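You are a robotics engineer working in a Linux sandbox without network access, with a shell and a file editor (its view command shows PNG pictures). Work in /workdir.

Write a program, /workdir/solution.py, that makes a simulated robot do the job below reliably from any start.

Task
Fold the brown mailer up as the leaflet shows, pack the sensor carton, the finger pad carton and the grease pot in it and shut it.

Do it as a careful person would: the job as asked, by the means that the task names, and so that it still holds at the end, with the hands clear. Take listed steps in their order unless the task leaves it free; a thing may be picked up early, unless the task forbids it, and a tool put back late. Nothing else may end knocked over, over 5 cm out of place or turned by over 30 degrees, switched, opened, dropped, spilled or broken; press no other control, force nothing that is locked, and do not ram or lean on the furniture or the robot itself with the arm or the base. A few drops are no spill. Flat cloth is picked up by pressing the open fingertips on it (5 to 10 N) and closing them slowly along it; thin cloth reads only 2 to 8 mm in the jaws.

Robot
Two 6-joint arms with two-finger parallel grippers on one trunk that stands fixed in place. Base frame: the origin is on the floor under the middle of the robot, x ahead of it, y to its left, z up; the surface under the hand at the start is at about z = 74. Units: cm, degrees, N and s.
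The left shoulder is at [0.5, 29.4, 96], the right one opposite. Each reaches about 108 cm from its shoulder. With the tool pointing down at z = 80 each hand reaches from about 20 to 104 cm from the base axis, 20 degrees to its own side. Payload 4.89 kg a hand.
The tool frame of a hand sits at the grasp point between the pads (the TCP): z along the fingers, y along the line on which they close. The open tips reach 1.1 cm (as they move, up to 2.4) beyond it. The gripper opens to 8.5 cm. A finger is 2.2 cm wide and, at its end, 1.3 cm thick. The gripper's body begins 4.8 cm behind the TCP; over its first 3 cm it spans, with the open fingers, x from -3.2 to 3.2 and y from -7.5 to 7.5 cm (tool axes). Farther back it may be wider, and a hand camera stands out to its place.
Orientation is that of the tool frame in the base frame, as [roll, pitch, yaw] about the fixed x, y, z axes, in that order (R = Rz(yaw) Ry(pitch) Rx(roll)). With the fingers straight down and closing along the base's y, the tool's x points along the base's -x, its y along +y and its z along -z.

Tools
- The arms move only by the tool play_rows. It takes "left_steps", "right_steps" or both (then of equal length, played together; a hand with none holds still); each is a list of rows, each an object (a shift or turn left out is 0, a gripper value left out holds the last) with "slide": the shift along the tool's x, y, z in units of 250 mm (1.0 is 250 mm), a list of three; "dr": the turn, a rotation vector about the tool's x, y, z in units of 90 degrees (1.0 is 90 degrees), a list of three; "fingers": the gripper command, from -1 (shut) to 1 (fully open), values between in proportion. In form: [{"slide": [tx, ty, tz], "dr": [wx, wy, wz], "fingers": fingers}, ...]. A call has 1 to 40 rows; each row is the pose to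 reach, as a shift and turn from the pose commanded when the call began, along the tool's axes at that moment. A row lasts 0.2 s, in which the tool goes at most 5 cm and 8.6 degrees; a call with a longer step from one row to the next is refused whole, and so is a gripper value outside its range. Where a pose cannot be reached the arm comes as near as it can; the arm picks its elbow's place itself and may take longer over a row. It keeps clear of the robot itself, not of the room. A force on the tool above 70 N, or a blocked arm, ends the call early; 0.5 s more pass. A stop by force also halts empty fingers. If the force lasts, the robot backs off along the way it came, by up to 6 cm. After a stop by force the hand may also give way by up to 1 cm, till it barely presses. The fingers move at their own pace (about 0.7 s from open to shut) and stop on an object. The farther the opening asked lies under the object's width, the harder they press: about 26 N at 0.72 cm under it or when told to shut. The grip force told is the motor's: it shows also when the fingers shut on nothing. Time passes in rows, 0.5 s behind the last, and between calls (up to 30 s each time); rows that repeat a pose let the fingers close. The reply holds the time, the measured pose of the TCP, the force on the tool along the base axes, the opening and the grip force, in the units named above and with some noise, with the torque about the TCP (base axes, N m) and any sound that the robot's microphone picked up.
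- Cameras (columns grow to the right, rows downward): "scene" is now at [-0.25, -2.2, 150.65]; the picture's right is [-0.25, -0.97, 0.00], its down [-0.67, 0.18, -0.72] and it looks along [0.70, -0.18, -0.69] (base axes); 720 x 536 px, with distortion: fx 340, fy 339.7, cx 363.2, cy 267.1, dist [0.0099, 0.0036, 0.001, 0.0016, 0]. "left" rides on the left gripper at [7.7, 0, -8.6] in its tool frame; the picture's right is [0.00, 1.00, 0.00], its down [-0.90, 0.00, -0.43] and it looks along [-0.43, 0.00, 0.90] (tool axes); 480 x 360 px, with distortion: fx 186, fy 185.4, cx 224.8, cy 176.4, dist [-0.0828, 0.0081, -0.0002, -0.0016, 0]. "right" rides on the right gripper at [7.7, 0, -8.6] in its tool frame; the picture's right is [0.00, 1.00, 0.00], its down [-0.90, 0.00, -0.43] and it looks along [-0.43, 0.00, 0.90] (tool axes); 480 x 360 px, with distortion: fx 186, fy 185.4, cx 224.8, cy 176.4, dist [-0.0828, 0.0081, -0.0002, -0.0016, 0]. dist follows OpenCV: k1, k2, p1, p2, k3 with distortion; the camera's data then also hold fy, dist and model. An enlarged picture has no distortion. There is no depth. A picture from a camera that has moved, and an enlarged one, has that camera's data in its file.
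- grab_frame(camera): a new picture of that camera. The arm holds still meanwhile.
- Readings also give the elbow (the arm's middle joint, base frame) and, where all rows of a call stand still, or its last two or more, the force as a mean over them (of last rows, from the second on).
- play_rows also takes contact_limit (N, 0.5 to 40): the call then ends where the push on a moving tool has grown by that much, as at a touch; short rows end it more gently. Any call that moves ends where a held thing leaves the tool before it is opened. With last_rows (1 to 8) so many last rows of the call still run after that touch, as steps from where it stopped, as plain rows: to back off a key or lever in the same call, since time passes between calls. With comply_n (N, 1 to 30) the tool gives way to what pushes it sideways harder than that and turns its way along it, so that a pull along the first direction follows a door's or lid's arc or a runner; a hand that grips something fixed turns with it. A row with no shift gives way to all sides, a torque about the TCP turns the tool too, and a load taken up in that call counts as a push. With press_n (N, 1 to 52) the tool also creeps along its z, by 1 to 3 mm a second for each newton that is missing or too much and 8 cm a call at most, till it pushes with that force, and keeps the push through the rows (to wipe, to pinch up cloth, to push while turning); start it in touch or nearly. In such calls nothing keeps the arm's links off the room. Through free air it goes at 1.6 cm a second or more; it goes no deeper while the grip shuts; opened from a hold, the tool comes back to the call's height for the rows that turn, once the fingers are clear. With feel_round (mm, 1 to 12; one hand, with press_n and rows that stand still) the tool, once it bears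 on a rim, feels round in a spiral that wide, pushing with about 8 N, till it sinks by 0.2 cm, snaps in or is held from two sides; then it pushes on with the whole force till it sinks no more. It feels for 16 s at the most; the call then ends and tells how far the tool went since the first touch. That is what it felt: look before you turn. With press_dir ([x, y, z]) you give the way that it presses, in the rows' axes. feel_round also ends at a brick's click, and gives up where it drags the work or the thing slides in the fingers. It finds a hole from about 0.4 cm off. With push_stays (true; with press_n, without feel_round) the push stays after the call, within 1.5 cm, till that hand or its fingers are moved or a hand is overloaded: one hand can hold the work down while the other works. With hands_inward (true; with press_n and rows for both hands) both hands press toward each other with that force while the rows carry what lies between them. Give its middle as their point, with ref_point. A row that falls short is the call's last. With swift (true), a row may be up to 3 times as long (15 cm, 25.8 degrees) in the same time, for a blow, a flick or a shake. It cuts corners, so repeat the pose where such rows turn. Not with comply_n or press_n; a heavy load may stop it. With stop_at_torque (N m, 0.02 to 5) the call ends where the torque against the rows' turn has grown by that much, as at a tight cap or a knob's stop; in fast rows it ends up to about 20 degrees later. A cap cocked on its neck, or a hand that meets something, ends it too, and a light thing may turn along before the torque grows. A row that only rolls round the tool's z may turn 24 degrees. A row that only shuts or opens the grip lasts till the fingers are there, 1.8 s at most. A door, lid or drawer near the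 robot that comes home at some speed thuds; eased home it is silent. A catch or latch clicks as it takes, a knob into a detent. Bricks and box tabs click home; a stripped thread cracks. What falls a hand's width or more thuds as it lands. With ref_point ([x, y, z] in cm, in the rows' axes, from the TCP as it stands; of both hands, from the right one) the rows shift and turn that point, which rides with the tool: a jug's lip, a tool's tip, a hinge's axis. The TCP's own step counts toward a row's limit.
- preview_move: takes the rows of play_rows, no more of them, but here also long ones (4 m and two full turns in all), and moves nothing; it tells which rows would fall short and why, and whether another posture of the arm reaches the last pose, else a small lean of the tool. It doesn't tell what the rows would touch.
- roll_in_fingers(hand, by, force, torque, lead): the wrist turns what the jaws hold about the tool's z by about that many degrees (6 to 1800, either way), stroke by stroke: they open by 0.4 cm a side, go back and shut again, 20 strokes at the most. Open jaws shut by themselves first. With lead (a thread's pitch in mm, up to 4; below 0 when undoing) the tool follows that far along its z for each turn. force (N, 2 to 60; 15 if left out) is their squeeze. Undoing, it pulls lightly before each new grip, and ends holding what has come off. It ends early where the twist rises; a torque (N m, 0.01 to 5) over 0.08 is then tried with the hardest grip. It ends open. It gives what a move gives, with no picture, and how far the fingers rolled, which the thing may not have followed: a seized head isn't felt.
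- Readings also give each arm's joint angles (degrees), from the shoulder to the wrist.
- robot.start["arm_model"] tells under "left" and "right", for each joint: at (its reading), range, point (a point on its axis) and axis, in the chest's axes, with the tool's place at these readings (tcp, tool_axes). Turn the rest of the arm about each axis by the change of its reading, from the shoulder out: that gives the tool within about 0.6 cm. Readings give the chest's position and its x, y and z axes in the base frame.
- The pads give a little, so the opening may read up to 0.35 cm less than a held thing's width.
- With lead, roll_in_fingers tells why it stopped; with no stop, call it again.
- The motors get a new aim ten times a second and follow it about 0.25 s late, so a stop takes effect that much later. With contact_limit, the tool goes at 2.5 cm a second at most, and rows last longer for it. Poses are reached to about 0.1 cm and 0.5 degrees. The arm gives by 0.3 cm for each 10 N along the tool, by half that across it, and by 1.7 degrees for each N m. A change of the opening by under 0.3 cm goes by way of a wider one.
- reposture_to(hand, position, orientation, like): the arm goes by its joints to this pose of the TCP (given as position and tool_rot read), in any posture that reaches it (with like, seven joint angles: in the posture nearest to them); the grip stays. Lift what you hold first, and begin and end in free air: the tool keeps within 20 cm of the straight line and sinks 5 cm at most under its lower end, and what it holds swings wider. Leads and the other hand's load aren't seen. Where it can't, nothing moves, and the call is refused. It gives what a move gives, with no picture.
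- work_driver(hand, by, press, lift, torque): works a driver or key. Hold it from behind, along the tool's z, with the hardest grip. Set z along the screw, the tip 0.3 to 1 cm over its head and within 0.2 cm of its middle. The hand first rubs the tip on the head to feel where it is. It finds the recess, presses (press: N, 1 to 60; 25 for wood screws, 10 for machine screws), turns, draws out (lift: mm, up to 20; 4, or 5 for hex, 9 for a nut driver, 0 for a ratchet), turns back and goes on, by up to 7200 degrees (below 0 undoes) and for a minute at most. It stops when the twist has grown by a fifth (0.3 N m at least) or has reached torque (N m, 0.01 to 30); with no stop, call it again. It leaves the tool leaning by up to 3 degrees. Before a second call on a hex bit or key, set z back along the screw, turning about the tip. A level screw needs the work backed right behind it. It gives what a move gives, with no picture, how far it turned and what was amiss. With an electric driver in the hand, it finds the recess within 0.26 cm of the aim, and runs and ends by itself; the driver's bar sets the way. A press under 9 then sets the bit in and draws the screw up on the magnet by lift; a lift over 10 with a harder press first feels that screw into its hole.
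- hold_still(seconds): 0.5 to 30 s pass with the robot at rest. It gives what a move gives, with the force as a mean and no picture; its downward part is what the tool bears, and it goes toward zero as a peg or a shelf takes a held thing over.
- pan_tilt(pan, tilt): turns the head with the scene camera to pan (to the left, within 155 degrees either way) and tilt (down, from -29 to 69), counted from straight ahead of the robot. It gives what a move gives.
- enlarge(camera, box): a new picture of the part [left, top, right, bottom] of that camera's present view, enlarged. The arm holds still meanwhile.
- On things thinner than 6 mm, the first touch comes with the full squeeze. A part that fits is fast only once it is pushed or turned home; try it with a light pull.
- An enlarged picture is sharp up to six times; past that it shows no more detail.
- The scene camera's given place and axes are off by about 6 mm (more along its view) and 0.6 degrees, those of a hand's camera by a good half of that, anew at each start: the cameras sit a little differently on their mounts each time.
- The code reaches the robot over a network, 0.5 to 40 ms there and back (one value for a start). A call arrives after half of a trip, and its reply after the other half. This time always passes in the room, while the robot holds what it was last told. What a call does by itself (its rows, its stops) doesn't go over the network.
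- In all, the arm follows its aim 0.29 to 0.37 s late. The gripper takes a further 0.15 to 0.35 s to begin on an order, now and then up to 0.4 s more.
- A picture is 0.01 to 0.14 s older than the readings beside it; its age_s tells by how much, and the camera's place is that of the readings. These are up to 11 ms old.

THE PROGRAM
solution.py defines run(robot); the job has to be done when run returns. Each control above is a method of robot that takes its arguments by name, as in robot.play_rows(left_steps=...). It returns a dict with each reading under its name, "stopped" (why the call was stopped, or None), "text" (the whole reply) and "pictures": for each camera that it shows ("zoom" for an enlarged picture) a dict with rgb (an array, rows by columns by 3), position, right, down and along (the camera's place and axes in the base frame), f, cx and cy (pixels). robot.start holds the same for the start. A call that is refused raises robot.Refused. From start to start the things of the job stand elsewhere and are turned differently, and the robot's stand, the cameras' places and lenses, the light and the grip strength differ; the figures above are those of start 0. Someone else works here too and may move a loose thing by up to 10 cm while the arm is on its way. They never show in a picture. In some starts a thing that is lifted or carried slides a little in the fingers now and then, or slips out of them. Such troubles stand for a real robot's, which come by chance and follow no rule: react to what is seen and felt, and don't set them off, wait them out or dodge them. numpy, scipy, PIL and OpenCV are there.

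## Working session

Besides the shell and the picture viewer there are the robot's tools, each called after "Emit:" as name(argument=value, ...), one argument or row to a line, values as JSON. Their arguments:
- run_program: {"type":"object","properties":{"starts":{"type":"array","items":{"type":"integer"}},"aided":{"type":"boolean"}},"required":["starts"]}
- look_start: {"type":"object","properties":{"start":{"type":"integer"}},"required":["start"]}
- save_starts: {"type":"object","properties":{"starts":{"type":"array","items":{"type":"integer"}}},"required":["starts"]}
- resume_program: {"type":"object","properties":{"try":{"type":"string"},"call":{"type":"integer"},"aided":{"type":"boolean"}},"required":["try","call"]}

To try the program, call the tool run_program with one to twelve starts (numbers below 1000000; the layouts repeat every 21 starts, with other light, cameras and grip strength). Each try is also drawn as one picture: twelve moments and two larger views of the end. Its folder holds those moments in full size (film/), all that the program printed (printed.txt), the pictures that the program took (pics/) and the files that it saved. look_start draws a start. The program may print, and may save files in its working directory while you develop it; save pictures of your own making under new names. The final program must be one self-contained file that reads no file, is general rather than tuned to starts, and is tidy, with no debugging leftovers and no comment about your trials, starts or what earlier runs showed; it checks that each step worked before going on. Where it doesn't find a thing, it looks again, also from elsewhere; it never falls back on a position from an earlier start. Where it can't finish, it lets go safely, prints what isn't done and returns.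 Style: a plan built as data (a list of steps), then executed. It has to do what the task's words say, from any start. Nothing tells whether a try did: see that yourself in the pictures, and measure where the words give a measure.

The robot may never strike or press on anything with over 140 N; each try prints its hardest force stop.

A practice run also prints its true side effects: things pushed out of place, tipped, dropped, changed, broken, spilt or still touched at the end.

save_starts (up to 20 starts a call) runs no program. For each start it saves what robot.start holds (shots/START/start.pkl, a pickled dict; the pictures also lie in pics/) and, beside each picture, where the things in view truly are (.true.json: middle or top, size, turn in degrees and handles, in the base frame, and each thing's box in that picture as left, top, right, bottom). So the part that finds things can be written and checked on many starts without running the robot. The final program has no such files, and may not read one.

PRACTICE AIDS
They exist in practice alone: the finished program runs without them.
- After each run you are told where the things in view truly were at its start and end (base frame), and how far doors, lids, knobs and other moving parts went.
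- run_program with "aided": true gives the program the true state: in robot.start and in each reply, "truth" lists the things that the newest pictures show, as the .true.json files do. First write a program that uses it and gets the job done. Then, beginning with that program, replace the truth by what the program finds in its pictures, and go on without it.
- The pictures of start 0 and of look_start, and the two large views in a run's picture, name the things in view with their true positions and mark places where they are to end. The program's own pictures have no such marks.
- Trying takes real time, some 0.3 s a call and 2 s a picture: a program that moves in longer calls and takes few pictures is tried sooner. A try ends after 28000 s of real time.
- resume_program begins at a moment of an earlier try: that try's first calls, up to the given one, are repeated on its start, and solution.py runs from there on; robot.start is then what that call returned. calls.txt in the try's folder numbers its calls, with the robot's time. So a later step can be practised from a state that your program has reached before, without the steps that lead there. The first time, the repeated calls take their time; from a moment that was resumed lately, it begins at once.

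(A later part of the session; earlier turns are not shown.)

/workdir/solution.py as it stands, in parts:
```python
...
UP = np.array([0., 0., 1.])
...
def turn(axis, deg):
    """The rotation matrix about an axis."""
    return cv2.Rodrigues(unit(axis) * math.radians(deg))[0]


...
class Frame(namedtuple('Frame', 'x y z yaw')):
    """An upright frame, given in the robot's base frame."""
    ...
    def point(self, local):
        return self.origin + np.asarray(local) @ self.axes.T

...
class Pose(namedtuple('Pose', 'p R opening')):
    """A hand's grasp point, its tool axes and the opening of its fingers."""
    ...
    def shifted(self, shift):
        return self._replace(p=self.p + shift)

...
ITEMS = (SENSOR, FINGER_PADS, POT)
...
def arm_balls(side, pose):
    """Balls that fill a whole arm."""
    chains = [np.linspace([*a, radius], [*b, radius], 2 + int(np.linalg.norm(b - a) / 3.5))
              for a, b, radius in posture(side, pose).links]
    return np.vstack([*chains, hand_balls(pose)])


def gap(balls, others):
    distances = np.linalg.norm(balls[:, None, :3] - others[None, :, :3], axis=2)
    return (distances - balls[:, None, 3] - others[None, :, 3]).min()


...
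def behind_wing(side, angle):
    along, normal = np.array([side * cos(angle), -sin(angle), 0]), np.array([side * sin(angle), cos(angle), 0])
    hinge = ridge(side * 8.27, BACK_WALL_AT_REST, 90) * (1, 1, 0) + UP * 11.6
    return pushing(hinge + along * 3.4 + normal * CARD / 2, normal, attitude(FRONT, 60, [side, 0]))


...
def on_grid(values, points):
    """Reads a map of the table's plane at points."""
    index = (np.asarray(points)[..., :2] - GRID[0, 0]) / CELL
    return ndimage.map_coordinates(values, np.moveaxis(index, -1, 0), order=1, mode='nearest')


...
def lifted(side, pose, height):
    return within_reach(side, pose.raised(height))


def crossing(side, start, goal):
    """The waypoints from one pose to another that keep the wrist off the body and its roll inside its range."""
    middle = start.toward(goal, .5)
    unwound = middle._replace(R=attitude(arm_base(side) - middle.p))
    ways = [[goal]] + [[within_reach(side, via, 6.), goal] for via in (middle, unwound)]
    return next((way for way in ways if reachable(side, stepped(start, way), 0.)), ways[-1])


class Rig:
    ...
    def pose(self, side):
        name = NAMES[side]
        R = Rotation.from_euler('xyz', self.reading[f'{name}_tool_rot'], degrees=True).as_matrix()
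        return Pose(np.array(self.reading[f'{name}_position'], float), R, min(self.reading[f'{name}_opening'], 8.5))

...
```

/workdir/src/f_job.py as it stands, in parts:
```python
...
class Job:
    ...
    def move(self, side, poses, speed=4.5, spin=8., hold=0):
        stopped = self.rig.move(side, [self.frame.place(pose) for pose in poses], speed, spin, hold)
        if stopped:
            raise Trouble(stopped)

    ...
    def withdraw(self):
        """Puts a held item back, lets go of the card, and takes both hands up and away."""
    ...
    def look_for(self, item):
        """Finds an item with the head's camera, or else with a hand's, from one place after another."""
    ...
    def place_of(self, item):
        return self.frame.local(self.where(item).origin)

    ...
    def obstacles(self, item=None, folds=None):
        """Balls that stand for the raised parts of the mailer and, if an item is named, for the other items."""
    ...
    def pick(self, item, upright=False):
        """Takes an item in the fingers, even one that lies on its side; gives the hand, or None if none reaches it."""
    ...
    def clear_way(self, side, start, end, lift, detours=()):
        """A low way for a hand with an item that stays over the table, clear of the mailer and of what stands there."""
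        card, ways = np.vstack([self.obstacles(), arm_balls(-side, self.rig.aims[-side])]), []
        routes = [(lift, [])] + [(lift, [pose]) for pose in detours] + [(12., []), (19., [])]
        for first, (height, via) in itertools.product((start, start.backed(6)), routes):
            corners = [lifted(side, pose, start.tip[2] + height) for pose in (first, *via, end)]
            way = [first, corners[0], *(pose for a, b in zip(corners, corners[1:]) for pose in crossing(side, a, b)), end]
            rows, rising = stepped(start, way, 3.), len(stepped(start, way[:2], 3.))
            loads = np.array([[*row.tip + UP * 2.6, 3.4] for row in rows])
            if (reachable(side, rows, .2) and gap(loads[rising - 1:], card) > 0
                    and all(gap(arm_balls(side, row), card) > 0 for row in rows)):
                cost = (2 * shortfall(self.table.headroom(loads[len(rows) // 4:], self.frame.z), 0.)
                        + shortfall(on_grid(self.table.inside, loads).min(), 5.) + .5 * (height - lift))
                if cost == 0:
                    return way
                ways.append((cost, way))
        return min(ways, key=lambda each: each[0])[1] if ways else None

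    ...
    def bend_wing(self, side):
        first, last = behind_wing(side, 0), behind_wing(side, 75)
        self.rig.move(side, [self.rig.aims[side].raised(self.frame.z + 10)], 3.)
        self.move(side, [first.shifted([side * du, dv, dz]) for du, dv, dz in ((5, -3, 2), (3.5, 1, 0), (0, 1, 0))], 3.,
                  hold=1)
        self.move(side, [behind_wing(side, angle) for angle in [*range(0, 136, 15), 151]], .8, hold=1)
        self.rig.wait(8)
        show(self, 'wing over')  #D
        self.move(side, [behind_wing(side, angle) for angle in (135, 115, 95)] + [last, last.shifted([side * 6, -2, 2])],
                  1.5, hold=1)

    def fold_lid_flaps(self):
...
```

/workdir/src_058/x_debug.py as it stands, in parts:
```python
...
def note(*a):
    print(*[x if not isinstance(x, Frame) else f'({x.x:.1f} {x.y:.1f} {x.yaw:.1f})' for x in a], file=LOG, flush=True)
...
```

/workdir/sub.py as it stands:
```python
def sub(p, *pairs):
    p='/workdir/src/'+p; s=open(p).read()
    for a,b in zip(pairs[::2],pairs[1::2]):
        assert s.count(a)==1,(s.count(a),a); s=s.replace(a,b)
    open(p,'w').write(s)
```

```bash
cd /workdir && cat src/d_rig.py src/g_run.py src/e_plans.py
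```

```text
# ------------------------------------------------------------------------------------------------------------ moving

def stepped(start, poses, speed=4.5, spin=8.):
    """The rows from a start through the poses, with at most speed cm and spin degrees from one to the next."""
    rows = []
    for pose in poses:
        count = max(np.linalg.norm(pose.p - start.p) / speed, np.linalg.norm(rotation_between(start.R, pose.R)) / spin)
        count = max(1, math.ceil(count - 1e-6))
        rows += [start.toward(pose, (k + 1) / count) for k in range(count)]
        start = pose
    return rows


def within_reach(side, pose, room=1.):
    """A pose drawn in toward the arm's base, or pushed out from it, as far as the arm demands."""
    inward = unit((arm_base(side) - pose.p) * (1, 1, 0))
    for _ in range(3):
        arm = posture(side, pose)
        pose = pose.shifted(inward * 1.1 * (max(0., 1. - arm.spare) - max(0., room - arm.room)))
    return pose


def lifted(side, pose, height):
    return within_reach(side, pose.raised(height))


def crossing(side, start, goal):
    """The waypoints from one pose to another that keep the wrist off the body and its roll inside its range."""
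    middle = start.toward(goal, .5)
    unwound = middle._replace(R=attitude(arm_base(side) - middle.p))
    ways = [[goal]] + [[within_reach(side, via, 6.), goal] for via in (middle, unwound)]
    return next((way for way in ways if reachable(side, stepped(start, way), 0.)), ways[-1])


class Rig:
    """The robot's two arms and its cameras, in the base frame."""

    def __init__(self, robot):
        self.robot, self.reading = robot, robot.start
        self.aims = {side: self.pose(side) for side in NAMES}
        self.lenses = dict(robot.start['pictures'])
        self.lens_poses = dict(self.aims)
        self.mounts = {camera: np.zeros(6) for camera in self.lenses}
        self.clicked = False

    def pose(self, side):
        name = NAMES[side]
        R = Rotation.from_euler('xyz', self.reading[f'{name}_tool_rot'], degrees=True).as_matrix()
        return Pose(np.array(self.reading[f'{name}_position'], float), R, min(self.reading[f'{name}_opening'], 8.5))

    def force(self, side):
        return np.array(self.reading[f'{NAMES[side]}_wrist_force'], float)

    def call(self, tool, **arguments):
        try:
            reply = getattr(self.robot, tool)(**arguments)
        except self.robot.Refused as refusal:
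            raise Trouble(f'{tool} was refused: {refusal}') from refusal
        if 'left_position' in reply:
            self.reading = reply
        self.clicked |= 'click' in reply['text']
        noted(self, tool, reply)  #D
        return reply

    def sync(self, side):
        """Takes the hand's measured pose as the one that the next rows start from."""
        self.aims[side] = self.pose(side)._replace(opening=self.aims[side].opening)

    def is_safe(self, paths):
        """Whether the arms can follow the paths without meeting each other."""
        poses = dict(self.aims)
        for k in range(max(map(len, paths.values()))):
            poses.update({side: path[k] for side, path in paths.items() if k < len(path)})
            if gap(*(arm_balls(side, pose) for side, pose in poses.items())) < -.8:
                return False
        return all(reachable(side, path, 0.) for side, path in paths.items())

    def row(self, side, pose, with_fingers):
        aim = self.aims[side]
        row = {'slide': ((pose.p - aim.p) @ aim.R / 25).tolist(), 'dr': (rotation_between(aim.R, pose.R) / 90).tolist()}
        return dict(row, fingers=float(np.clip(pose.opening / 4.25 - 1, -1, 1))) if with_fingers else row

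    def play(self, paths, carrying=False, **options):
        """Plays each hand's rows; gives the reason if they were stopped.

        What slides between the fingers stops a call as a lost load does, so the rows go on unless a load is gone.
        """
        if not self.is_safe(paths):
            unsafe(self, paths)  #D
            raise Trouble('the arms cannot take that way')
        resumed = 0
        while any(paths.values()):
            length = min(max(map(len, paths.values())), 40)
            batch = {side: (path + [(path or [self.aims[side]])[-1]] * length)[:length] for side, path in paths.items()}
            steps = {f'{NAMES[side]}_steps': [self.row(side, pose, not options) for pose in rows]
                     for side, rows in batch.items()}
            reply = self.call('play_rows', **steps, **options)
            stopped = reply['stopped'] or ('a pose was out of reach' if 'out of reach' in reply['text'] else None)
            for side, rows in batch.items():
                self.aims[side] = rows[-1]
                if stopped or 'press_n' in options:
                    self.sync(side)
            slid = re.search(r'row (\d+).*left the tool', stopped or '')
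            if stopped and (not slid or resumed > 5 or carrying and not all(map(self.has_load, paths))):
                return stopped
            paths = {side: path[int(slid[1]) - 1 if slid else length:] for side, path in paths.items()}
            if slid:
                paths = {side: stepped(self.aims[side], path[:1], 1.5) + path[1:] for side, path in paths.items()}
                resumed += 1
        return None

    def move(self, side, poses, speed=4.5, spin=8., hold=0, **options):
        rows = stepped(self.aims[side], poses, speed, spin)
        return self.play({side: rows + rows[-1:] * hold}, **options)

    def route(self, side, goal, height):
        """The three legs of a way that goes up to a height, across, and down to a goal."""
        start = self.aims[side]
        up, over = lifted(side, start, height), lifted(side, goal, height)
        return stepped(start, [up]), stepped(up, crossing(side, up, over)), stepped(over, [goal], 3.5) + [goal] * 2

    def travel(self, goals, height):
        """Takes hands through free air to their goals: together if they can, else in turn."""
        legs = {side: self.route(side, goal, height) for side, goal in goals.items()}
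        lengths = np.max([list(map(len, route)) for route in legs.values()], 0)
        paths = {side: [row for leg, length in zip(route, lengths) for row in leg + leg[-1:] * (length - len(leg))]
                 for side, route in legs.items()}
        if len(goals) > 1 and not self.is_safe(paths):
            for side in sorted(goals, key=lambda each: not self.is_safe({each: paths[each]})):
                self.travel({side: goals[side]}, height)
        elif stopped := self.play(paths):
            raise Trouble(stopped)
        for side in goals:
            self.sync(side)

    def wait(self, seconds):
        self.call('hold_still', seconds=seconds)

    def touch(self, side, depth=3., force=3.):
        """Lowers a hand till it touches something."""
        if not self.move(side, [self.aims[side].shifted(-UP * depth)], .15, contact_limit=force):
            raise Trouble('there was nothing under the fingers')

    def pressing(self, side, force):
        """The options of a call in which a hand presses straight down."""
        return {'press_n': force, 'press_dir': (-UP @ self.aims[side].R).tolist()}

    def is_pressing(self, side):
        return self.force(side)[2] > 8

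    def is_gripping(self, side):
        return self.reading[f'{NAMES[side]}_finger_force'] > 3 and self.pose(side).opening > .1

    def has_load(self, side):
        return self.pose(side).opening > 1.4

    def press(self, side, force, preload):
        """Leaves a hand that touches the card pressing on it, with no sideways push but the preload."""
        options = dict(self.pressing(side, force), push_stays=True)
        inward = unit((arm_base(side) - self.aims[side].p) * (1, 1, 0))
        self.move(side, [self.aims[side].shifted(inward * .2 * (not self.is_pressing(side)))], .06, hold=4, **options)
        sideways = (self.force(side) - preload) * (1, 1, 0)
        if np.linalg.norm(sideways) > 3:
            self.move(side, [self.aims[side].shifted(sideways / 40)], .06, hold=2, **options)
        if self.force(side)[2] < force / 2:
            raise Trouble('the hand does not hold the mailer down')

    def drag(self, side, shift, force):
        """Lowers a hand onto a thing, drags that along the table, and lifts off again."""
        self.touch(side, 5.5)
        options = self.pressing(side, force)
        self.move(side, [self.aims[side]], hold=3, **options)
        self.move(side, [self.aims[side].shifted(shift)], .4, hold=3, **options)
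        self.let_go(side)

    def let_go(self, side):
        """Lifts a hand that presses on something."""
        self.move(side, [self.aims[side].shifted(UP * 3.6)], .6, hold=2)
        self.sync(side)

    def view(self, camera, picture):
        balls = np.vstack([arm_balls(side, self.pose(side)) for side in NAMES])
        seen(self, camera, picture, balls)  #D
        return View(camera, picture, self.mounts[camera], balls)

    def grab(self, camera):
        self.lenses[camera] = self.call('grab_frame', camera=camera)['pictures'][camera]
        self.lens_poses.update({side: self.pose(side) for side, name in NAMES.items() if name == camera})
        return self.view(camera, self.lenses[camera])

    def face(self, point):
        """Turns the head toward a point and takes a picture."""
        offset = np.subtract(point[:3], self.lenses['scene']['position'])
        self.call('pan_tilt', pan=heading(offset), tilt=min(heading((math.hypot(*offset[:2]), -offset[2])), 69.))
        return self.grab('scene')

    def zoom(self, camera, points):
        """An enlarged picture of the part of a camera's view that holds the points."""
        lens = self.lenses[camera]
        for side, name in NAMES.items():
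            if name == camera:
                then, now = self.lens_poses[side], self.pose(side)
                points = then.p + (points - now.p) @ now.R @ then.R.T
        pixels = View(camera, lens, self.mounts[camera], np.zeros((0, 4))).project(points)
        whole = np.array(lens['rgb'].shape[1::-1])
        half = whole / 2 * np.clip((np.ptp(pixels, axis=0) / whole).max(), 1 / 6, 1)
        centre = np.clip((pixels.min(0) + pixels.max(0)) / 2, half, whole - half)
        box = [int(edge) for edge in (*(centre - half), *(centre + half))]
        return self.view(camera, self.call('enlarge', camera=camera, box=box)['pictures']['zoom'])



# ---------------------------------------------------------------------------------------------------------- the plan

Step = namedtuple('Step', 'name action arguments creases check', defaults=[(), {}, Job.expect])
PLAN = [
    Step('find the mailer and the items', Job.survey),
    Step('slide the blank to where both hands reach it', Job.arrange),
    Step('bring the far items near', Job.bring_near),
    Step('check the cameras against the blank', Job.calibrate),
    Step('raise the back wall', Job.raise_back_wall, (), {'back wall': 88, 'lid': -38}),
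    Step('raise the front wall', Job.raise_front_wall, (), {'front wall': 90}),
    Step('fold the right ears in', Job.fold_ears, (RIGHT,), {'right front ear': 90, 'right back ear': 90}),
    Step('fold the left ears in', Job.fold_ears, (LEFT,), {'left front ear': 90, 'left back ear': 90}),
    Step('raise and crease the left side wall', Job.crease_side_wall, (LEFT,)),
    Step('lock the left side wall', Job.lock_side_wall, (LEFT,), {'left outer wall': 90}),
    Step('raise and crease the right side wall', Job.crease_side_wall, (RIGHT,)),
    Step('lock the right side wall', Job.lock_side_wall, (RIGHT,), {'right outer wall': 90}),
    Step('see that both side walls hold', Job.check_side_walls),
    Step('pack the sensor carton at the right end', Job.pack, (SENSOR, 2.4, 6.1)),
    Step('pack the finger pad carton at the left end', Job.pack, (FINGER_PADS, -2.4, -6.3)),
    Step('pack the grease pot between them', Job.pack, (POT, -.2)),
    Step('draw the items together', Job.gather),
    Step("fold the lid's wings and tuck flap", Job.fold_lid_flaps, (),
         {'lid': -22, 'tuck flap': 64, 'left lid wing': 88, 'right lid wing': 88}),
    Step('shut the lid', Job.shut_lid, (), LID_SHUT, Job.expect_shut),
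    Step('square the front wall', Job.square_front, (), LID_SHUT, Job.expect_shut),
]


def perform(job, step):
    """Does a step and checks its creases, with a fresh look and another go after trouble; gives whether it worked."""
    for attempt in range(TRIES + 1):
        try:
            if attempt:
                job.recover(step.creases)
            step.action(job, *step.arguments)
            if step.creases:
                step.check(job, step.creases)
            return True
        except Trouble as trouble:
            failed(job, trouble)  #D
            print(f'Trying to {step.name}: {trouble}.')
    return False


def run(robot):
    robot.start.setdefault('pictures', {})  #D
    job = Job(robot)
    for index, step in enumerate(PLAN):
        if skip(job, index, step): continue  #D
        if not perform(job, step):
            print('Not done:', '; '.join(each.name for each in PLAN[index:]))
            break
    else:
        print('The mailer is folded, packed and shut.')
    try:
        job.withdraw()
    except Trouble as trouble:
        print(f'The hands could not go all the way back: {trouble}.')
    ended(job)  #D

# ---------------------------------------------------------------------------------------------------------- planning

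def shortfall(values, wanted):
    return np.maximum(wanted - np.asarray(values), 0)


def depth_in(cells):
    """How deep each cell lies inside the marked ones; below 0 outside."""
    return distance_to(~cells) - distance_to(cells)


class Table:
    """The free part of the table top, what stands on it, and where the items were last seen."""

    def __init__(self, top, items):
        self.items = items
        self.bare = top
        for frame in items.values():
            top = top | (np.linalg.norm(GRID - frame[:2], axis=2) < 6.5) & (self.hull(self.bare) > 0)
        top = ndimage.binary_closing(top, np.ones((5, 5)))
        self.room = depth_in(top)
        self.inside = self.hull(top)
        self.clearance = depth_in(top | (self.inside < 3))

    @staticmethod
    def hull(cells):
        return depth_in(painted(cells.shape, [cv2.convexHull(cv2.findNonZero(cells.astype(np.uint8)))[:, 0]]) > 0)

    def headroom(self, balls, height):
        """The least gap between balls and what stands on the table, taken to rise steeply from its foot."""
        above = np.maximum(balls[:, 2] - balls[:, 3] - height - 5, 0)
        return (on_grid(self.clearance, balls) - balls[:, 3] + above * .5).min()


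def near_side(frame):
    return 1 if frame.y < 15 else -1


def choose_work_frame(table, frame):
    """The place where the blank lies on free table, facing the robot, and both hands reach all round it."""
    near = near_side(frame)
    stretches = [(side, pose) for side in NAMES for pose in (
        ear_sweep(side, 1)[0], ear_sweep(side, 1)[1], ear_sweep(side, -1)[0], astride_wall(side, 11, 45, 4.5, 9),
        beyond_tab(side).raised(9), behind_wing(side, 0), on_lid(side))]
    stretches += [(near, pushing(np.array([near, 26, 12.]), (0, 1, 0), attitude(FRONT))),
                  (near, over_ridge(near, 3, 94, 50, -6.5, 26, 7))]
    crouches = [behind_ear(near, -1, angle) for angle in (0, 30, 60, 90)] + [
        behind_ear(near, 1, 10), astride_wall(near, 3.4, 45, 4.5, 9),
        pushing(np.array([2.6 * near, -11.2, 0]), (0, -1, 0), attitude(FRONT))]
    footing = np.array([(u, v, 0) for u, v in ((-14, -5), (14, -5), (-21, -1), (21, -1), (2.6 * near, -11))])
    elbow_room = np.array([(u, 28.5, 0) for u in (-3, 0, 3)] + [(u, v, 0) for u in (-24, 24) for v in (-4, 2)])
    nearest = np.array([(2.6 * near, -11, 0), (20 * near, -2.5, 0)])
    choices = []
    for x, y, slant in itertools.product(np.arange(46, 72, 1.), np.arange(10, 35, 1.), (10, 15, 20, 25)):
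        trial = Frame(x, -near * y, frame.z, -90 - near * slant)
        cramped = shortfall(np.linalg.norm((trial.point(nearest) - arm_base(near))[:, :2], axis=1).min(), 40.)
        cost = (.7 * shortfall(on_grid(table.room, trial.point(BLANK)).min(), 2.)
                + 3 * shortfall(on_grid(table.room, trial.point(footing)).min(), 2.)
                + 2 * shortfall(on_grid(table.clearance, trial.point(np.vstack([BLANK, elbow_room]))).min(), 3.)
                + .6 * cramped + .15 * abs(slant - 15) + .3 * shortfall(26, y) + .02 * math.dist(trial[:2], frame[:2]))
        choices.append((cost, trial))
    best = (np.inf, None)
    for cost, trial in sorted(choices):
        if cost > best[0]:
            break
        spare = min(posture(side, trial.place(pose)).spare for side, pose in stretches)
        room = min(posture(near, trial.place(pose)).room for pose in crouches)
        cost += shortfall(spare, 5.) + 5 * shortfall(spare, 2.) + shortfall(room, 2.) + 20 * shortfall(room, .5)
        best = min(best, (cost, trial))
    return best[1]


def slide_path(start, pivot, spin, goal):
    """The blank's frames as its middle is slid to a pivot, it is turned there, and it is slid on to a goal."""
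    middle = np.array([0, 4.5, 0])
    first, last = start.point(middle)[:2], goal.point(middle)[:2]
    stages = np.array([[*first, 0], [*pivot, 0], [*pivot, spin], [*last, spin]])
    rows = np.vstack([np.linspace(a, b, 2 + int(np.linalg.norm((b - a) / (3, 3, 10))))[1:]
                      for a, b in zip(stages, stages[1:])])
    middles = [Frame(x, y, start.z, start.yaw + turned) for x, y, turned in rows]
    return [Frame(*each.point(-middle), each.yaw) for each in middles]


def choose_slide(table, start, goal):
    """The best way to slide the blank to a goal: its frames, the hand, and that hand's pose on the blank."""
    spin = wrap(goal.yaw - start.yaw)
    spins = [spin] if abs(spin) < 130 else [spin, spin - math.copysign(360, spin)]
    centre = (start.point([0, 4.5, 0]) + goal.point([0, 4.5, 0]))[:2] / 2
    choices = []
    for dx, dy, spin in itertools.product(np.arange(-16, 17, 2.), np.arange(-16, 17, 2.), spins):
        path = slide_path(start, centre + (dx, dy), spin, goal)
        points = np.array([frame.point(BLANK[::3]) for frame in path])
        brushes = [np.linalg.norm(points - frame.origin, axis=2).min() for frame in table.items.values()]
        cost = (shortfall(on_grid(table.clearance, points), 2.).max(1).sum()
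                + .4 * shortfall(on_grid(table.room, points), .5).max(1).sum() + .1 * len(path)
                + .5 * np.minimum(shortfall(brushes, 6.), 3).sum())
        for end in NAMES:
            fingertips = [frame.point([[end * 11.7, -4.7, 0], [end * 11.7, 4.7, 0]]) for frame in path]
            choices.append((cost + 10 * shortfall(on_grid(table.room, fingertips).min(), 3.), end, path))
    for _, end, path in sorted(choices):
        grips = []
        for side, camera in itertools.product(NAMES, (1, -1)):
            pose = flap_holder(end, camera, 0., 11.7)._replace(opening=8.2)
            poses = [start.place(pose.raised(14))] + [frame.place(pose) for frame in path]
            if reachable(side, poses, 1.5):
                grips.append((min(posture(side, each).spare for each in poses[::3]), side, pose))
        if grips:
            return path, *max(grips, key=lambda grip: grip[0])[1:]
    raise Trouble('no hand can slide the blank to where it can be folded')


def choose_grasp(item, frame, table, obstacles, upright=False):
    """The hand and pose that take an item with the least lean, clear of the table and of obstacles (balls).

    An upright grasp is square to the item's width, as packing needs it.
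    """
    if item.round:
        grips = [(0, turned, item.width, 0) for turned in range(0, 360, 20)]
    elif upright:
        grips = [(0, turned, item.width, 0) for turned in (0, 180)]
    else:
        grips = [(abs(askew) + 12 * (width > item.width) + 20 * short, turned + askew, width, short)
                 for turned, width in zip(range(0, 360, 90), [item.width, item.length] * 2)
                 for askew in (0, -10, 10, -20, 20) for short in (0, (item.width + item.length - width) / 2 - .8)]
    choices = []
    for (cost, turned, width, short), side, lean in itertools.product(grips, NAMES, range(0, 1 if upright else 61, 10)):
        camera, inward = frame.axes @ turn(UP, turned)[:, 1], arm_base(side) - frame.origin
        toward = camera * math.copysign(1, camera @ inward)
        point = frame.origin + toward * short + UP * ((.8 if item.round else .35) + 1.1 * sin(lean))
        pose = tip_at(point, attitude(camera, lean, toward), width)._replace(opening=min(width + 2.6, 8.5))
        choices.append((cost + lean * .7 + np.linalg.norm(inward) * .1 + 3 * (1 - camera @ unit(inward)), side, pose))
    best = (np.inf, None)
    for cost, side, wide in sorted(choices, key=lambda choice: choice[0]):
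        if cost < best[0] and reachable(side, [wide.backed(10), wide, wide.shifted(UP * 4)], 1. if upright else .4):
            for pose in (wide, wide._replace(opening=wide.opening - 1.4)):
                balls = hand_balls(pose)
                body = balls[balls[:, 3] > 1.5]
                total = cost + 20 * shortfall(table.headroom(balls, frame.z), .5) + 8 * (pose is not wide)
                if (total < best[0] and (body[:, 2] - body[:, 3]).min() > frame.z + .3
                        and all(gap(arm_balls(side, pose.backed(back)), obstacles) > 0 for back in (0, 3, 6, 10))):
                    best = (total, (side, pose))
    return best[1]


def choose_drag(item, frame, table, taken, obstacles):
    """The hand, its pose on top of an item, and the shift that drags the item away from the taken cells."""
    room = np.minimum(-depth_in(taken), 2 * table.room - 5)
    compass = [np.array([cos(angle), sin(angle), 0.]) for angle in range(0, 360, 30)]
    away = max(compass, key=lambda each: on_grid(room, frame.origin + np.outer((1, 3, 6), each)).sum())
    choices = []
    for side, camera, lean in itertools.product(NAMES, compass, (0, 15, 30)):
        pose = tip_at(frame.origin + UP * (item.height + 1.3 * sin(lean)), attitude(camera, lean, away))
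        poses = [pose.shifted(UP * height) for height in (20, 15, 10, 5, 0)] + [pose.shifted(away * 6)]
        if reachable(side, poses):
            clearance = min(gap(arm_balls(side, each), obstacles) for each in poses)
            cost = shortfall(clearance, 1.5) + lean / 30 + np.linalg.norm(pose.p - arm_base(side)) / 50
            if clearance > 0 and table.headroom(hand_balls(poses[-1]), frame.z) > 0:
                choices.append((cost, (side, pose, away * 6)))
    return min(choices, key=lambda choice: choice[0])[1] if choices else None


def choose_parking(item, table, side, taken):
    """A free spot near an item that a hand reaches upright, away from the taken cells and the other items."""
    room = np.minimum(np.minimum(table.room, table.inside - 1), distance_to(taken))
    for other, frame in table.items.items():
        if other != item:
            room = np.minimum(room, np.linalg.norm(GRID - frame[:2], axis=2) - 4)
    reach = np.linalg.norm(GRID - arm_base(side)[:2], axis=2)
    cost = (10 * shortfall(room, 6.5) + 10 * shortfall(87, reach) + 10 * shortfall(reach, 34)
            + 3 * shortfall(np.linalg.norm(GRID - home(-side).p[:2], axis=2), 35)
            + .3 * np.linalg.norm(GRID - table.items[item][:2], axis=2))
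    return GRID[np.unravel_index(cost.argmin(), cost.shape)]
```

```bash
cd /workdir && cat src/x_debug.py; cat sec; cat sub.py
```

```text
import pickle, traceback, time, os
LOG = open('log.txt', 'w')
feel = []; TRUTH = {}; SEEN = set(); NCALL = [0]; JOB = [None]; STEP = ['']
def note(*a):
    print(*[x if not isinstance(x, Frame) else f'({x.x:.1f} {x.y:.1f} {x.yaw:.1f})' for x in a], file=LOG, flush=True)
def take_truth(r):
    if r.get('truth') is not None and r.get('truth') != []:
        SEEN.clear()
        for t in r['truth']:
            n = t['name'].replace('brown mailer ', '')
            if n in TRUTH and 'now' not in t and 'inside' not in n and math.dist(t['centre'], TRUTH[n]['centre']) > 1.5 and JOB[0] and min(math.dist(r.get(h + '_position', (0, 0, 0)), t['centre']) for h in ('left', 'right')) > (16 if 'mailer' in n else 4) and 'left_position' in r:
                note(f'#{NCALL[0]} JUMP', n, TRUTH[n]['centre'], t['centre'], np.round(r['left_position']), np.round(r['right_position']))
            TRUTH[n] = t; SEEN.add(n)
def noted(rig, tool, r):
    NCALL[0] += 1; take_truth(r)
    if r.get('stopped') and 'changed by' not in r['stopped']: note(f'#{NCALL[0]}   stop:', r['stopped'][11:75])
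    extra = [l for l in r['text'].split('\n') if 'heard' in l or 'short' in l]
    if extra: note('   !!', ' | '.join(extra)[:160])
def true_frame():
    m = TRUTH.get('brown mailer')
    if not m: return None
    A = [[0, 0]]; B = [m['centre'][:2]]
    for k, uv in {'left outer wall': (-9.08, 0), 'right outer wall': (9.08, 0), 'front wall': (0, -5.1), 'back wall': (0, 5.1)}.items():
        if k in SEEN: A.append(uv); B.append(TRUTH[k]['pivot'][:2])
    A = np.array(A) @ [1, 1j]; B = np.array(B) @ [1, 1j]
    w = np.sum((B - B.mean()) * np.conj(A - A.mean())) + 70 * np.exp(1j * math.radians(m['yaw'])); w /= abs(w); c = B.mean() - w * A.mean()
    return Frame(c.real, c.imag, 74., math.degrees(np.angle(w)))
LAST = {}
def show(job, tag):
    rig = job.rig; out = [f"#{NCALL[0]} {rig.reading['t']:.0f}s {tag}"]; F = job.frame
    for s in NAMES:
        f = job.force(s)
        if np.linalg.norm(f - LAST.get(s, 0)) > 2.5: out.append(f"{NAMES[s][0]}F[{f[0]:.0f} {f[1]:.0f} {f[2]:.0f}]"); LAST[s] = f
    for s in NAMES:
        if rig.reading[NAMES[s] + '_finger_force'] > 3 and tag.startswith('pinch') and rig.pose(s).opening > .05: out.append(f"{NAMES[s][0]}o{rig.pose(s).opening:.2f}")
    for k, t in sorted(TRUTH.items()):
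        if 'now' in t and k in SEEN and abs(t['now'] - LAST.get(k, 0)) >= 2.5:
            LAST[k] = t['now']; out.append(''.join(w[0] for w in k.split()).upper() + f"={t['now']:.0f}")
    T = true_frame()
    if T:
        e = [*F.local(T.origin)[:2], wrap(T.yaw - F.yaw)]
        if tag.startswith(('found', 'calib', 'survey')) or np.abs((np.array(e) - LAST.get('e', 0)) / [1, 1, 5]).max() > .18:
            out.append(f'e[{e[0]:.2f} {e[1]:.2f} {e[2]:.1f}]'); LAST['e'] = np.array(e)
        for it in ITEMS:
            if it.name in SEEN:
                t = TRUTH[it.name]; q = T.local(t['centre'])
                if abs(q[0]) < 11 and abs(q[1]) < 8 and np.linalg.norm(q - LAST.get(it, 99)) > .3:
                    LAST[it] = q; out.append(f"{it.name[0]}({q[0]:.1f} {q[1]:.1f} {q[2]:.1f} {wrap(t['yaw'] - T.yaw, 180):.0f})")
    note(*out)
def sighted(job, item, camera, fit, frame):
    t = TRUTH.get(item.name); e = ''
    if t and frame: e = f"e[{frame.x - t['centre'][0]:.2f} {frame.y - t['centre'][1]:.2f} {0 if item.round else wrap(frame.yaw - t['yaw'], 180):.0f}]"
    note(f'#{NCALL[0]} sight {item.name[0]} {camera} {fit:.2f}', frame, e)
def seen(rig, camera, picture, balls):
    job = JOB[0]
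    pickle.dump(dict(camera=camera, picture={k: v for k, v in picture.items() if k != 'rgb'}, png=cv2.imencode('.png', np.asarray(picture['rgb']))[1], balls=balls, mount=rig.mounts[camera],
                     truth=dict(TRUTH), true=true_frame() and tuple(true_frame()), step=STEP[0], frame=job.frame and tuple(job.frame), folds=dict(job.folds)), open(f'view_{NCALL[0]:03d}_{camera}.pkl', 'wb'))
def unsafe(rig, paths):
    poses = dict(rig.aims); g = 99
    for k in range(max(map(len, paths.values()))):
        poses.update({side: path[k] for side, path in paths.items() if k < len(path)}); g = min(g, gap(*(arm_balls(s, p) for s, p in poses.items())))
    note('UNSAFE gap', round(g, 1), [(s, round(min(posture(s, p).spare for p in v), 1), round(max(abs(posture(s, p).roll) for p in v))) for s, v in paths.items()])
def failed(job, trouble):
    note('TROUBLE', trouble, [f'{f.name}:{f.lineno}' for f in traceback.extract_tb(trouble.__traceback__)][1:])
    if job.frame: show(job, 'failed')
def ended(job):
    if job.frame: show(job, 'end')
def topple_some(job):
    rig = job.rig; k = int(abs(rig.robot.start['left_position'][0]) * 100) % 2
    for item in (POT, (SENSOR, FINGER_PADS)[k]):
        try:
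            job.where(item); t = TRUTH[item.name]; f = Frame(*t['centre'][:2], 74., t['yaw']); best = None
            for side, turned, sign in itertools.product(NAMES, range(0, 360, 20) if item.round else (90, 270), (1, -1)):
                cam = f.axes @ turn(UP, turned)[:, 1]; R0 = attitude(cam, -40 * sign, cam); R1 = attitude(cam, 50 * sign, cam)
                c0 = f.origin + UP * item.height / 2; c1 = f.origin + UP * (item.width / 2 + .1)
                a = tip_at(c0 - R0[:, 2] * .1 + UP * .1, R0, item.length); b = tip_at(c1 - R1[:, 2] * .1 + R1 @ R0.T @ UP * .1, R1, item.length)
                ps = [a.backed(10), a, a.shifted(UP * 4), a.toward(b, .5).shifted(UP * 4), b.shifted(UP * 3), b, b.backed(10)]
                if reachable(side, ps, 1.5):
                    sc = min(min(job.table.headroom(hand_balls(p._replace(opening=8.)), 74.), 2) for p in ps) + .01 * min(posture(side, p).spare for p in ps) + .5 * (sign > 0)
                    if all((hand_balls(p)[:, 2] - hand_balls(p)[:, 3])[hand_balls(p)[:, 3] > 1.5].min() > 74.2 for p in ps) and (best is None or sc > best[0]): best = (sc, side, ps)
            if best is None or best[0] < -.5: note('cannot topple', item.name, best and best[0]); continue
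            _, side, ps = best; job.go_home(-side); rig.travel({side: ps[0]._replace(opening=8.5)}, 96); rig.grab(NAMES[side])
            t2 = TRUTH[item.name]
            if math.dist(t2['centre'], t['centre']) > .5: note('moved before toppling'); job.go_home(side); job.look_for(item); continue
            if not rig.move(side, [ps[1]._replace(opening=8.2)], 1., contact_limit=8.):
                rig.move(side, [ps[1]._replace(opening=0.)], hold=6); rig.move(side, [p._replace(opening=0.) for p in ps[2:5]], 1.5); rig.move(side, [ps[5]._replace(opening=0.)], .4, contact_limit=4.)
            rig.move(side, [rig.aims[side]._replace(opening=8.2)], hold=5); rig.move(side, [rig.aims[side].backed(10)], 2.); rig.grab(NAMES[side]); note('TOPPLED', TRUTH[item.name]); job.go_home(side)
        except Trouble as e: note('topple trouble', e); job.withdraw()
def skip(job, index, step):
    if JOB[0] is None:
        JOB[0] = job; take_truth(job.rig.robot.start)
        if RESUME:
            st = pickle.loads(RESUME); NCALL[0] = st['ncall']; LAST['from'] = st['index']
            job.frame, job.goal, job.near, job.folds = Frame(*st['frame']), Frame(*st['goal']), st['near'], st['folds']
            job.table = Table(np.unpackbits(st['top'])[:GRID[..., 0].size].reshape(GRID.shape[:2]) > 0, {ITEMS[i]: Frame(*f) for i, f in st['items0']})
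            job.table.items = {ITEMS[i]: Frame(*f) for i, f in st['items']}
            job.rig.mounts = st['mounts']; job.rig.lenses = {c: dict(l, rgb=np.zeros(l['rgb'], np.uint8)) for c, l in st['lenses'].items()}
            job.rig.lens_poses = {s: Pose(*p) for s, p in st['lens_poses'].items()}; job.rig.aims = {s: Pose(*p) for s, p in st['aims'].items()}
    if index < LAST.get('from', 0) or index > UNTIL: return True
    if TOPPLE and index == 3: topple_some(job)
    STEP[0] = step.name; note(f'== {index} {step.name} at call {NCALL[0]}')
    if job.table:
        LAST.setdefault('items0', [(ITEMS.index(i), tuple(f)) for i, f in job.table.items.items()])
        pickle.dump(dict(ncall=NCALL[0], index=index, frame=tuple(job.frame), goal=tuple(job.goal), near=job.near, folds=job.folds, top=np.packbits(job.table.bare), items0=LAST['items0'],
                         items=[(ITEMS.index(i), tuple(f)) for i, f in job.table.items.items()], mounts=job.rig.mounts, lenses={c: dict(l, rgb=np.shape(l['rgb'])) for c, l in job.rig.lenses.items()},
                         lens_poses={s: tuple(p) for s, p in job.rig.lens_poses.items()}, aims={s: tuple(p) for s, p in job.rig.aims.items()}), open(f'state_{index}.pkl', 'wb'))
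    return False
#!/bin/bash
# sec RUN from to
awk -v a="^== $2 " -v b="^== $3 " '$0~a{p=1} $0~b{p=0} p' /workdir/runs/$1/log.txt | grep -v '^==' | sed -E 's/^#([0-9]+) [0-9]+s /\1 /; s/  +/ /g' | cut -c1-${4:-110} | tr '\n' '|'; echo
def sub(p, *pairs):
    p='/workdir/src/'+p; s=open(p).read()
    for a,b in zip(pairs[::2],pairs[1::2]):
        assert s.count(a)==1,(s.count(a),a); s=s.replace(a,b)
    open(p,'w').write(s)
```

```bash
cd /workdir && python3 - <<'EOF'
from sub import sub
sub('f_job.py',
"""            way = [first, corners[0], *(pose for a, b in zip(corners, corners[1:]) for pose in crossing(side, a, b)), end]
""",
"""            across = [pose for a, b in zip(corners, corners[1:]) for pose in crossing(side, a, b)]
            way = [first, corners[0], *across, end]
""",
"""        self.move(side, [behind_wing(side, angle) for angle in (135, 115, 95)] + [last, last.shifted([side * 6, -2, 2])],
                  1.5, hold=1)
""",
"""        back = [behind_wing(side, angle) for angle in (135, 115, 95)]
        self.move(side, [*back, last, last.shifted([side * 6, -2, 2])], 1.5, hold=1)
""")
sub('x_debug.py',
"def skip(job, index, step):",
'''def put_beside(job, item):
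    rig = job.rig; rng = np.random.default_rng(int(abs(rig.robot.start['left_position'][0]) * 100) + ITEMS.index(item))
    try:
        side = job.pick(item)
        if side is None: return
        start, frame = rig.aims[side], job.table.items[item]; out = np.sign(job.place_of(item)[0])
        for _ in range(200):
            u, v = (out * rng.uniform(12.2, 14.5), rng.uniform(-5, 3)) if rng.random() < .6 else (rng.uniform(-8, 8), rng.uniform(-10.5, -8.5))
            spot = job.frame.point([u, v, 0]); R = turn(UP, rng.uniform(-90, 90))
            end = Pose(spot + R @ (start.p - frame.origin) + UP * 1.5, R @ start.R, 0.)
            if on_grid(job.table.room, [spot]) < 3: continue
            way = job.clear_way(side, start, end, 8.)
            if way and gap(arm_balls(side, end._replace(opening=item.width + 1)), job.obstacles()) > 0:
                rig.move(side, [p._replace(opening=0.) for p in way], 3., hold=2, carrying=True)
                del job.grasps[side]; hand = rig.aims[side]._replace(opening=max(rig.pose(side).opening, item.width) + .6)
                rig.move(side, [hand], hold=5); rig.move(side, [lifted(side, hand, 74 + 14)], 3.); note('PUT BESIDE', item.name, round(u, 1), round(v, 1))
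                job.table.items[item] = Frame(*hand.p[:2], frame.z, frame.yaw); job.look_for(item); return
        note('no place beside'); job.withdraw()
    except Trouble as e: note('beside trouble', e); job.withdraw()
def skip(job, index, step):''',
"    STEP[0] = step.name;", "    if BESIDE and index in (13, 14, 15): put_beside(job, step.arguments[0])\n    STEP[0] = step.name;")
s=open('build').read().replace('''TOPPLE = {'topple' in a}\\n"''','''TOPPLE = {'topple' in a}\\nBESIDE = {'beside' in a}\\n"''')
open('build','w').write(s)
EOF
./build && tail -5 solution.py
```

```text
2184 lines
    return False
RESUME = None
UNTIL = 99
TOPPLE = False
BESIDE = False
```

Emit:
run_program(
  starts=[292,293,294,295,296,297,298,299,300,301,305,308],
  aided=true,
)

```text
start 292: the program ran to its end; ended at 1190 s after 478 calls; force stops 0; side effects: none; picture: runs/060_start292/film.png
truly, at the start (base frame, cm): brown mailer middle [71.7, -23.9, 74.1], turned 14.0 degrees; sensor carton middle [81.5, 5.7, 75.1], turned -17.0 degrees; brown mailer inside top [71.6, -23.5, 74.2], turned 14.0 degrees; finger pad carton middle [100.4, 8.3, 75.0], turned -123.0 degrees; grease pot middle [50.5, -30.8, 75.2], turned -150.0 degrees; brown mailer left front ear middle [62.8, -33.8, 74.1], turned to -0.0 degrees (shut 90.0, open 0.0); brown mailer left inner wall middle [54.9, -28.0, 74.1], turned to -0.0 degrees (shut 90.0, open 0.0); brown mailer left wall top middle [57.6, -27.3, 74.1], turned to -0.0 degrees (shut 90.0, open 0.0); brown mailer left outer wall middle [60.4, -26.7, 74.1], turned to -0.0 degrees (shut 90.0, open 0.0); brown mailer front wall middle [73.5, -31.4, 74.1], turned to 0.0 degrees (shut 90.0, open 0.0); brown mailer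 left back ear middle [59.2, -19.2, 74.1], turned to 0.0 degrees (shut 90.0, open 0.0); brown mailer tuck flap middle [66.4, -2.0, 74.1], turned to -0.0 degrees (shut 90.0, open 0.0); brown mailer back wall middle [69.9, -16.4, 74.1], turned to -0.0 degrees (shut 90.0, open 0.0); brown mailer left lid wing middle [58.2, -11.3, 74.1], turned to 0.0 degrees (shut 90.0, open 0.0); brown mailer lid middle [68.1, -9.1, 74.1], turned to -0.0 degrees (shut 90.0, open 0.0); brown mailer right lid wing middle [78.0, -6.5, 74.1], turned to 0.0 degrees (shut 90.0, open 0.0)
truly, at the end (base frame, cm): brown mailer middle [61.9, -18.6, 74.1], turned -101.0 degrees; brown mailer right wall top middle [60.1, -27.3, 79.3], turned to 93.0 degrees (shut 90.0, open 0.0); brown mailer right outer wall middle [60.1, -27.5, 76.7], turned to 89.5 degrees (shut 90.0, open 0.0); brown mailer right lid wing middle [60.1, -26.7, 77.2], turned to 88.8 degrees (shut 90.0, open 0.0); brown mailer right inner wall middle [60.2, -27.0, 76.7], turned to 86.2 degrees (shut 90.0, open 0.0); shallow arm cover middle [73.5, 66.5, 76.3], turned -135.0 degrees; brown mailer lid middle [61.9, -18.6, 79.2], turned to 90.1 degrees (shut 90.0, open 0.0); brown mailer tuck flap middle [57.0, -17.6, 76.7], turned to 89.5 degrees (shut 90.0, open 0.0); brown mailer front wall middle [56.8, -17.6, 76.7], turned to 89.0 degrees (shut 90.0, open 0.0)
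truly, parts that move: brown mailer left front ear turns from 90 (shut) to 0 (open) degrees: -0 at the start, -56.5 to 155.5 on the way, 89.4 at the end; brown mailer left inner wall turns from 90 (shut) to 0 (open) degrees: -0 at the start, -33.1 to 102.5 on the way, 90.3 at the end; brown mailer left wall top turns from 90 (shut) to 0 (open) degrees: -0 at the start, -0 to 97 on the way, 88.9 at the end; brown mailer left outer wall turns from 90 (shut) to 0 (open) degrees: -0 at the start, -0.3 to 89.9 on the way, 89.5 at the end; brown mailer front wall turns from 90 (shut) to 0 (open) degrees: 0 at the start, 0 to 156.7 on the way, 89 at the end; brown mailer left back ear turns from 90 (shut) to 0 (open) degrees: 0 at the start, -73.2 to 151.6 on the way, 89.5 at the end; brown mailer tuck flap turns from 90 (shut) to 0 (open) degrees: -0 at the start, -2.6 to 138.4 on the way, 89.5 at the end; brown mailer back wall turns from 90 (shut) to 0 (open) degrees: -0 at the start, -0 to 161.5 on the way, 91.5 at the end
The mailer is folded, packed and shut.

start 293: the program ran to its end; ended at 1204 s after 469 calls; force stops 0; side effects: none; picture: runs/060_start293/film.png
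truly, at the start (base frame, cm): brown mailer middle [64.6, -10.8, 74.1], turned -139.0 degrees; sensor carton middle [91.7, 11.7, 75.1], turned 118.0 degrees; brown mailer inside top [64.8, -11.1, 74.2], turned -139.0 degrees; finger pad carton middle [89.4, -2.0, 75.0], turned 8.0 degrees; grease pot middle [62.2, -35.2, 75.2], turned 171.0 degrees; brown mailer right inner wall middle [51.4, -22.0, 74.1], turned to -0.0 degrees (shut 90.0, open 0.0); brown mailer right back ear middle [61.1, -23.7, 74.1], turned to 0.0 degrees (shut 90.0, open 0.0); brown mailer right wall top middle [53.5, -20.2, 74.1], turned to -0.0 degrees (shut 90.0, open 0.0); brown mailer right lid wing middle [66.9, -29.1, 74.1], turned to 0.0 degrees (shut 90.0, open 0.0); brown mailer right outer wall middle [55.7, -18.4, 74.1], turned to -0.0 degrees (shut 90.0, open 0.0); brown mailer right front ear middle [51.3, -12.3, 74.1], turned to -0.0 degrees (shut 90.0, open 0.0); brown mailer left front ear middle [68.0, 2.1, 74.1], turned to -0.0 degrees (shut 90.0, open 0.0); brown mailer back wall middle [69.6, -16.6, 74.1], turned to -0.0 degrees (shut 90.0, open 0.0); brown mailer lid middle [74.5, -22.4, 74.1], turned to -0.0 degrees (shut 90.0, open 0.0); brown mailer tuck flap middle [79.2, -27.9, 74.1], turned to -0.0 degrees (shut 90.0, open 0.0); brown mailer front wall middle [59.6, -5.0, 74.1], turned to 0.0 degrees (shut 90.0, open 0.0)
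truly, at the end (base frame, cm): brown mailer middle [55.1, -23.3, 74.1], turned -102.0 degrees; brown mailer right wall top middle [53.2, -32.0, 79.3], turned to 88.3 degrees (shut 90.0, open 0.0); brown mailer right outer wall middle [53.2, -32.2, 76.7], turned to 89.5 degrees (shut 90.0, open 0.0); brown mailer right lid wing middle [53.3, -31.4, 77.2], turned to 89.9 degrees (shut 90.0, open 0.0); brown mailer right inner wall middle [53.3, -31.7, 76.8], turned to 90.9 degrees (shut 90.0, open 0.0); shallow arm cover middle [66.5, 59.4, 76.3], turned -135.0 degrees; brown mailer lid middle [55.0, -23.3, 79.1], turned to 90.6 degrees (shut 90.0, open 0.0); brown mailer front wall middle [50.0, -22.3, 76.7], turned to 89.0 degrees (shut 90.0, open 0.0); brown mailer tuck flap middle [50.2, -22.3, 76.6], turned to 88.9 degrees (shut 90.0, open 0.0); brown mailer back wall middle [60.0, -24.4, 76.7], turned to 91.5 degrees (shut 90.0, open 0.0); masking tape middle [74.5, -69.8, 75.2], turned -135.0 degrees; brown mailer left wall top middle [56.9, -14.6, 79.3], turned to 90.4 degrees (shut 90.0, open 0.0)
truly, parts that move: brown mailer right inner wall turns from 90 (shut) to 0 (open) degrees: -0 at the start, -38.6 to 106.1 on the way, 90.9 at the end; brown mailer right back ear turns from 90 (shut) to 0 (open) degrees: 0 at the start, -41.6 to 153 on the way, 89.5 at the end; brown mailer right wall top turns from 90 (shut) to 0 (open) degrees: -0 at the start, -0 to 101.6 on the way, 88.3 at the end; brown mailer right lid wing turns from 90 (shut) to 0 (open) degrees: 0 at the start, 0 to 151.6 on the way, 89.9 at the end; brown mailer right outer wall turns from 90 (shut) to 0 (open) degrees: -0 at the start, -0.3 to 90.3 on the way, 89.5 at the end; brown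 mailer right front ear turns from 90 (shut) to 0 (open) degrees: -0 at the start, -62.1 to 151 on the way, 89.4 at the end; brown mailer left front ear turns from 90 (shut) to 0 (open) degrees: -0 at the start, -62.1 to 156.9 on the way, 89.4 at the end; brown mailer back wall turns from 90 (shut) to 0 (open) degrees: -0 at the start, -0 to 161.9 on the way, 91.5 at the end
The mailer is folded, packed and shut.

start 294: the program ran to its end; ended at 1315 s after 516 calls; force stops 0; side effects: none; picture: runs/060_start294/film.png
truly, at the start (base frame, cm): brown mailer middle [76.9, -23.4, 74.1], turned 18.0 degrees; sensor carton middle [96.7, 7.2, 75.1], turned 80.0 degrees; brown mailer inside top [76.8, -23.1, 74.2], turned 18.0 degrees; finger pad carton middle [100.7, -6.7, 75.0], turned -49.0 degrees; grease pot middle [56.5, -39.6, 75.2], turned 38.0 degrees; brown mailer left inner wall middle [60.4, -28.8, 74.1], turned to -0.0 degrees (shut 90.0, open 0.0); brown mailer left front ear middle [68.7, -34.0, 74.1], turned to -0.0 degrees (shut 90.0, open 0.0); brown mailer left wall top middle [63.1, -27.9, 74.1], turned to -0.0 degrees (shut 90.0, open 0.0); brown mailer left outer wall middle [65.8, -27.0, 74.1], turned to -0.0 degrees (shut 90.0, open 0.0); brown mailer tuck flap middle [69.9, -2.0, 74.1], turned to -0.0 degrees (shut 90.0, open 0.0); brown mailer left back ear middle [64.1, -19.7, 74.1], turned to 0.0 degrees (shut 90.0, open 0.0); brown mailer front wall middle [79.2, -30.7, 74.1], turned to 0.0 degrees (shut 90.0, open 0.0); brown mailer left lid wing middle [62.5, -11.9, 74.1], turned to 0.0 degrees (shut 90.0, open 0.0); brown mailer lid middle [72.2, -8.9, 74.1], turned to -0.0 degrees (shut 90.0, open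 0.0); brown mailer back wall middle [74.5, -16.1, 74.1], turned to -0.0 degrees (shut 90.0, open 0.0); masking tape middle [81.5, -69.8, 75.2], turned -135.0 degrees
truly, at the end (base frame, cm): brown mailer middle [61.3, -24.8, 74.1], turned -103.0 degrees; brown mailer right wall top middle [59.4, -33.4, 79.3], turned to 91.5 degrees (shut 90.0, open 0.0); brown mailer right lid wing middle [59.4, -32.8, 77.3], turned to 88.8 degrees (shut 90.0, open 0.0); brown mailer right outer wall middle [59.3, -33.7, 76.7], turned to 89.5 degrees (shut 90.0, open 0.0); brown mailer right inner wall middle [59.4, -33.2, 76.8], turned to 87.7 degrees (shut 90.0, open 0.0); brown mailer lid middle [61.3, -24.8, 79.2], turned to 90.0 degrees (shut 90.0, open 0.0); brown mailer tuck flap middle [56.5, -23.7, 76.7], turned to 89.6 degrees (shut 90.0, open 0.0); brown mailer front wall middle [56.3, -23.6, 76.7], turned to 89.0 degrees (shut 90.0, open 0.0); shallow arm cover middle [73.5, 59.4, 76.3], turned -135.0 degrees; brown mailer back wall middle [66.2, -25.9, 76.7], turned to 91.5 degrees (shut 90.0, open 0.0)
truly, parts that move: brown mailer left inner wall turns from 90 (shut) to 0 (open) degrees: -0 at the start, -42.6 to 106.9 on the way, 83.9 at the end; brown mailer left front ear turns from 90 (shut) to 0 (open) degrees: -0 at the start, -62.1 to 160.5 on the way, 89.4 at the end; brown mailer left wall top turns from 90 (shut) to 0 (open) degrees: -0 at the start, -0 to 103.1 on the way, 95.3 at the end; brown mailer left outer wall turns from 90 (shut) to 0 (open) degrees: -0 at the start, -0.2 to 90.2 on the way, 89.5 at the end; brown mailer tuck flap turns from 90 (shut) to 0 (open) degrees: -0 at the start, -62.4 to 139.5 on the way, 89.6 at the end; brown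 mailer left back ear turns from 90 (shut) to 0 (open) degrees: 0 at the start, -56.1 to 153.3 on the way, 89.5 at the end; brown mailer front wall turns from 90 (shut) to 0 (open) degrees: 0 at the start, 0 to 158.3 on the way, 89 at the end; brown mailer left lid wing turns from 90 (shut) to 0 (open) degrees: 0 at the start, 0 to 152.1 on the way, 90.1 at the end
Trying to raise the back wall: the back wall is not seen where it should stand.
The mailer is folded, packed and shut.

start 295: the program ran to its end; ended at 1250 s after 501 calls; force stops 0; side effects: none; picture: runs/060_start295/film.png
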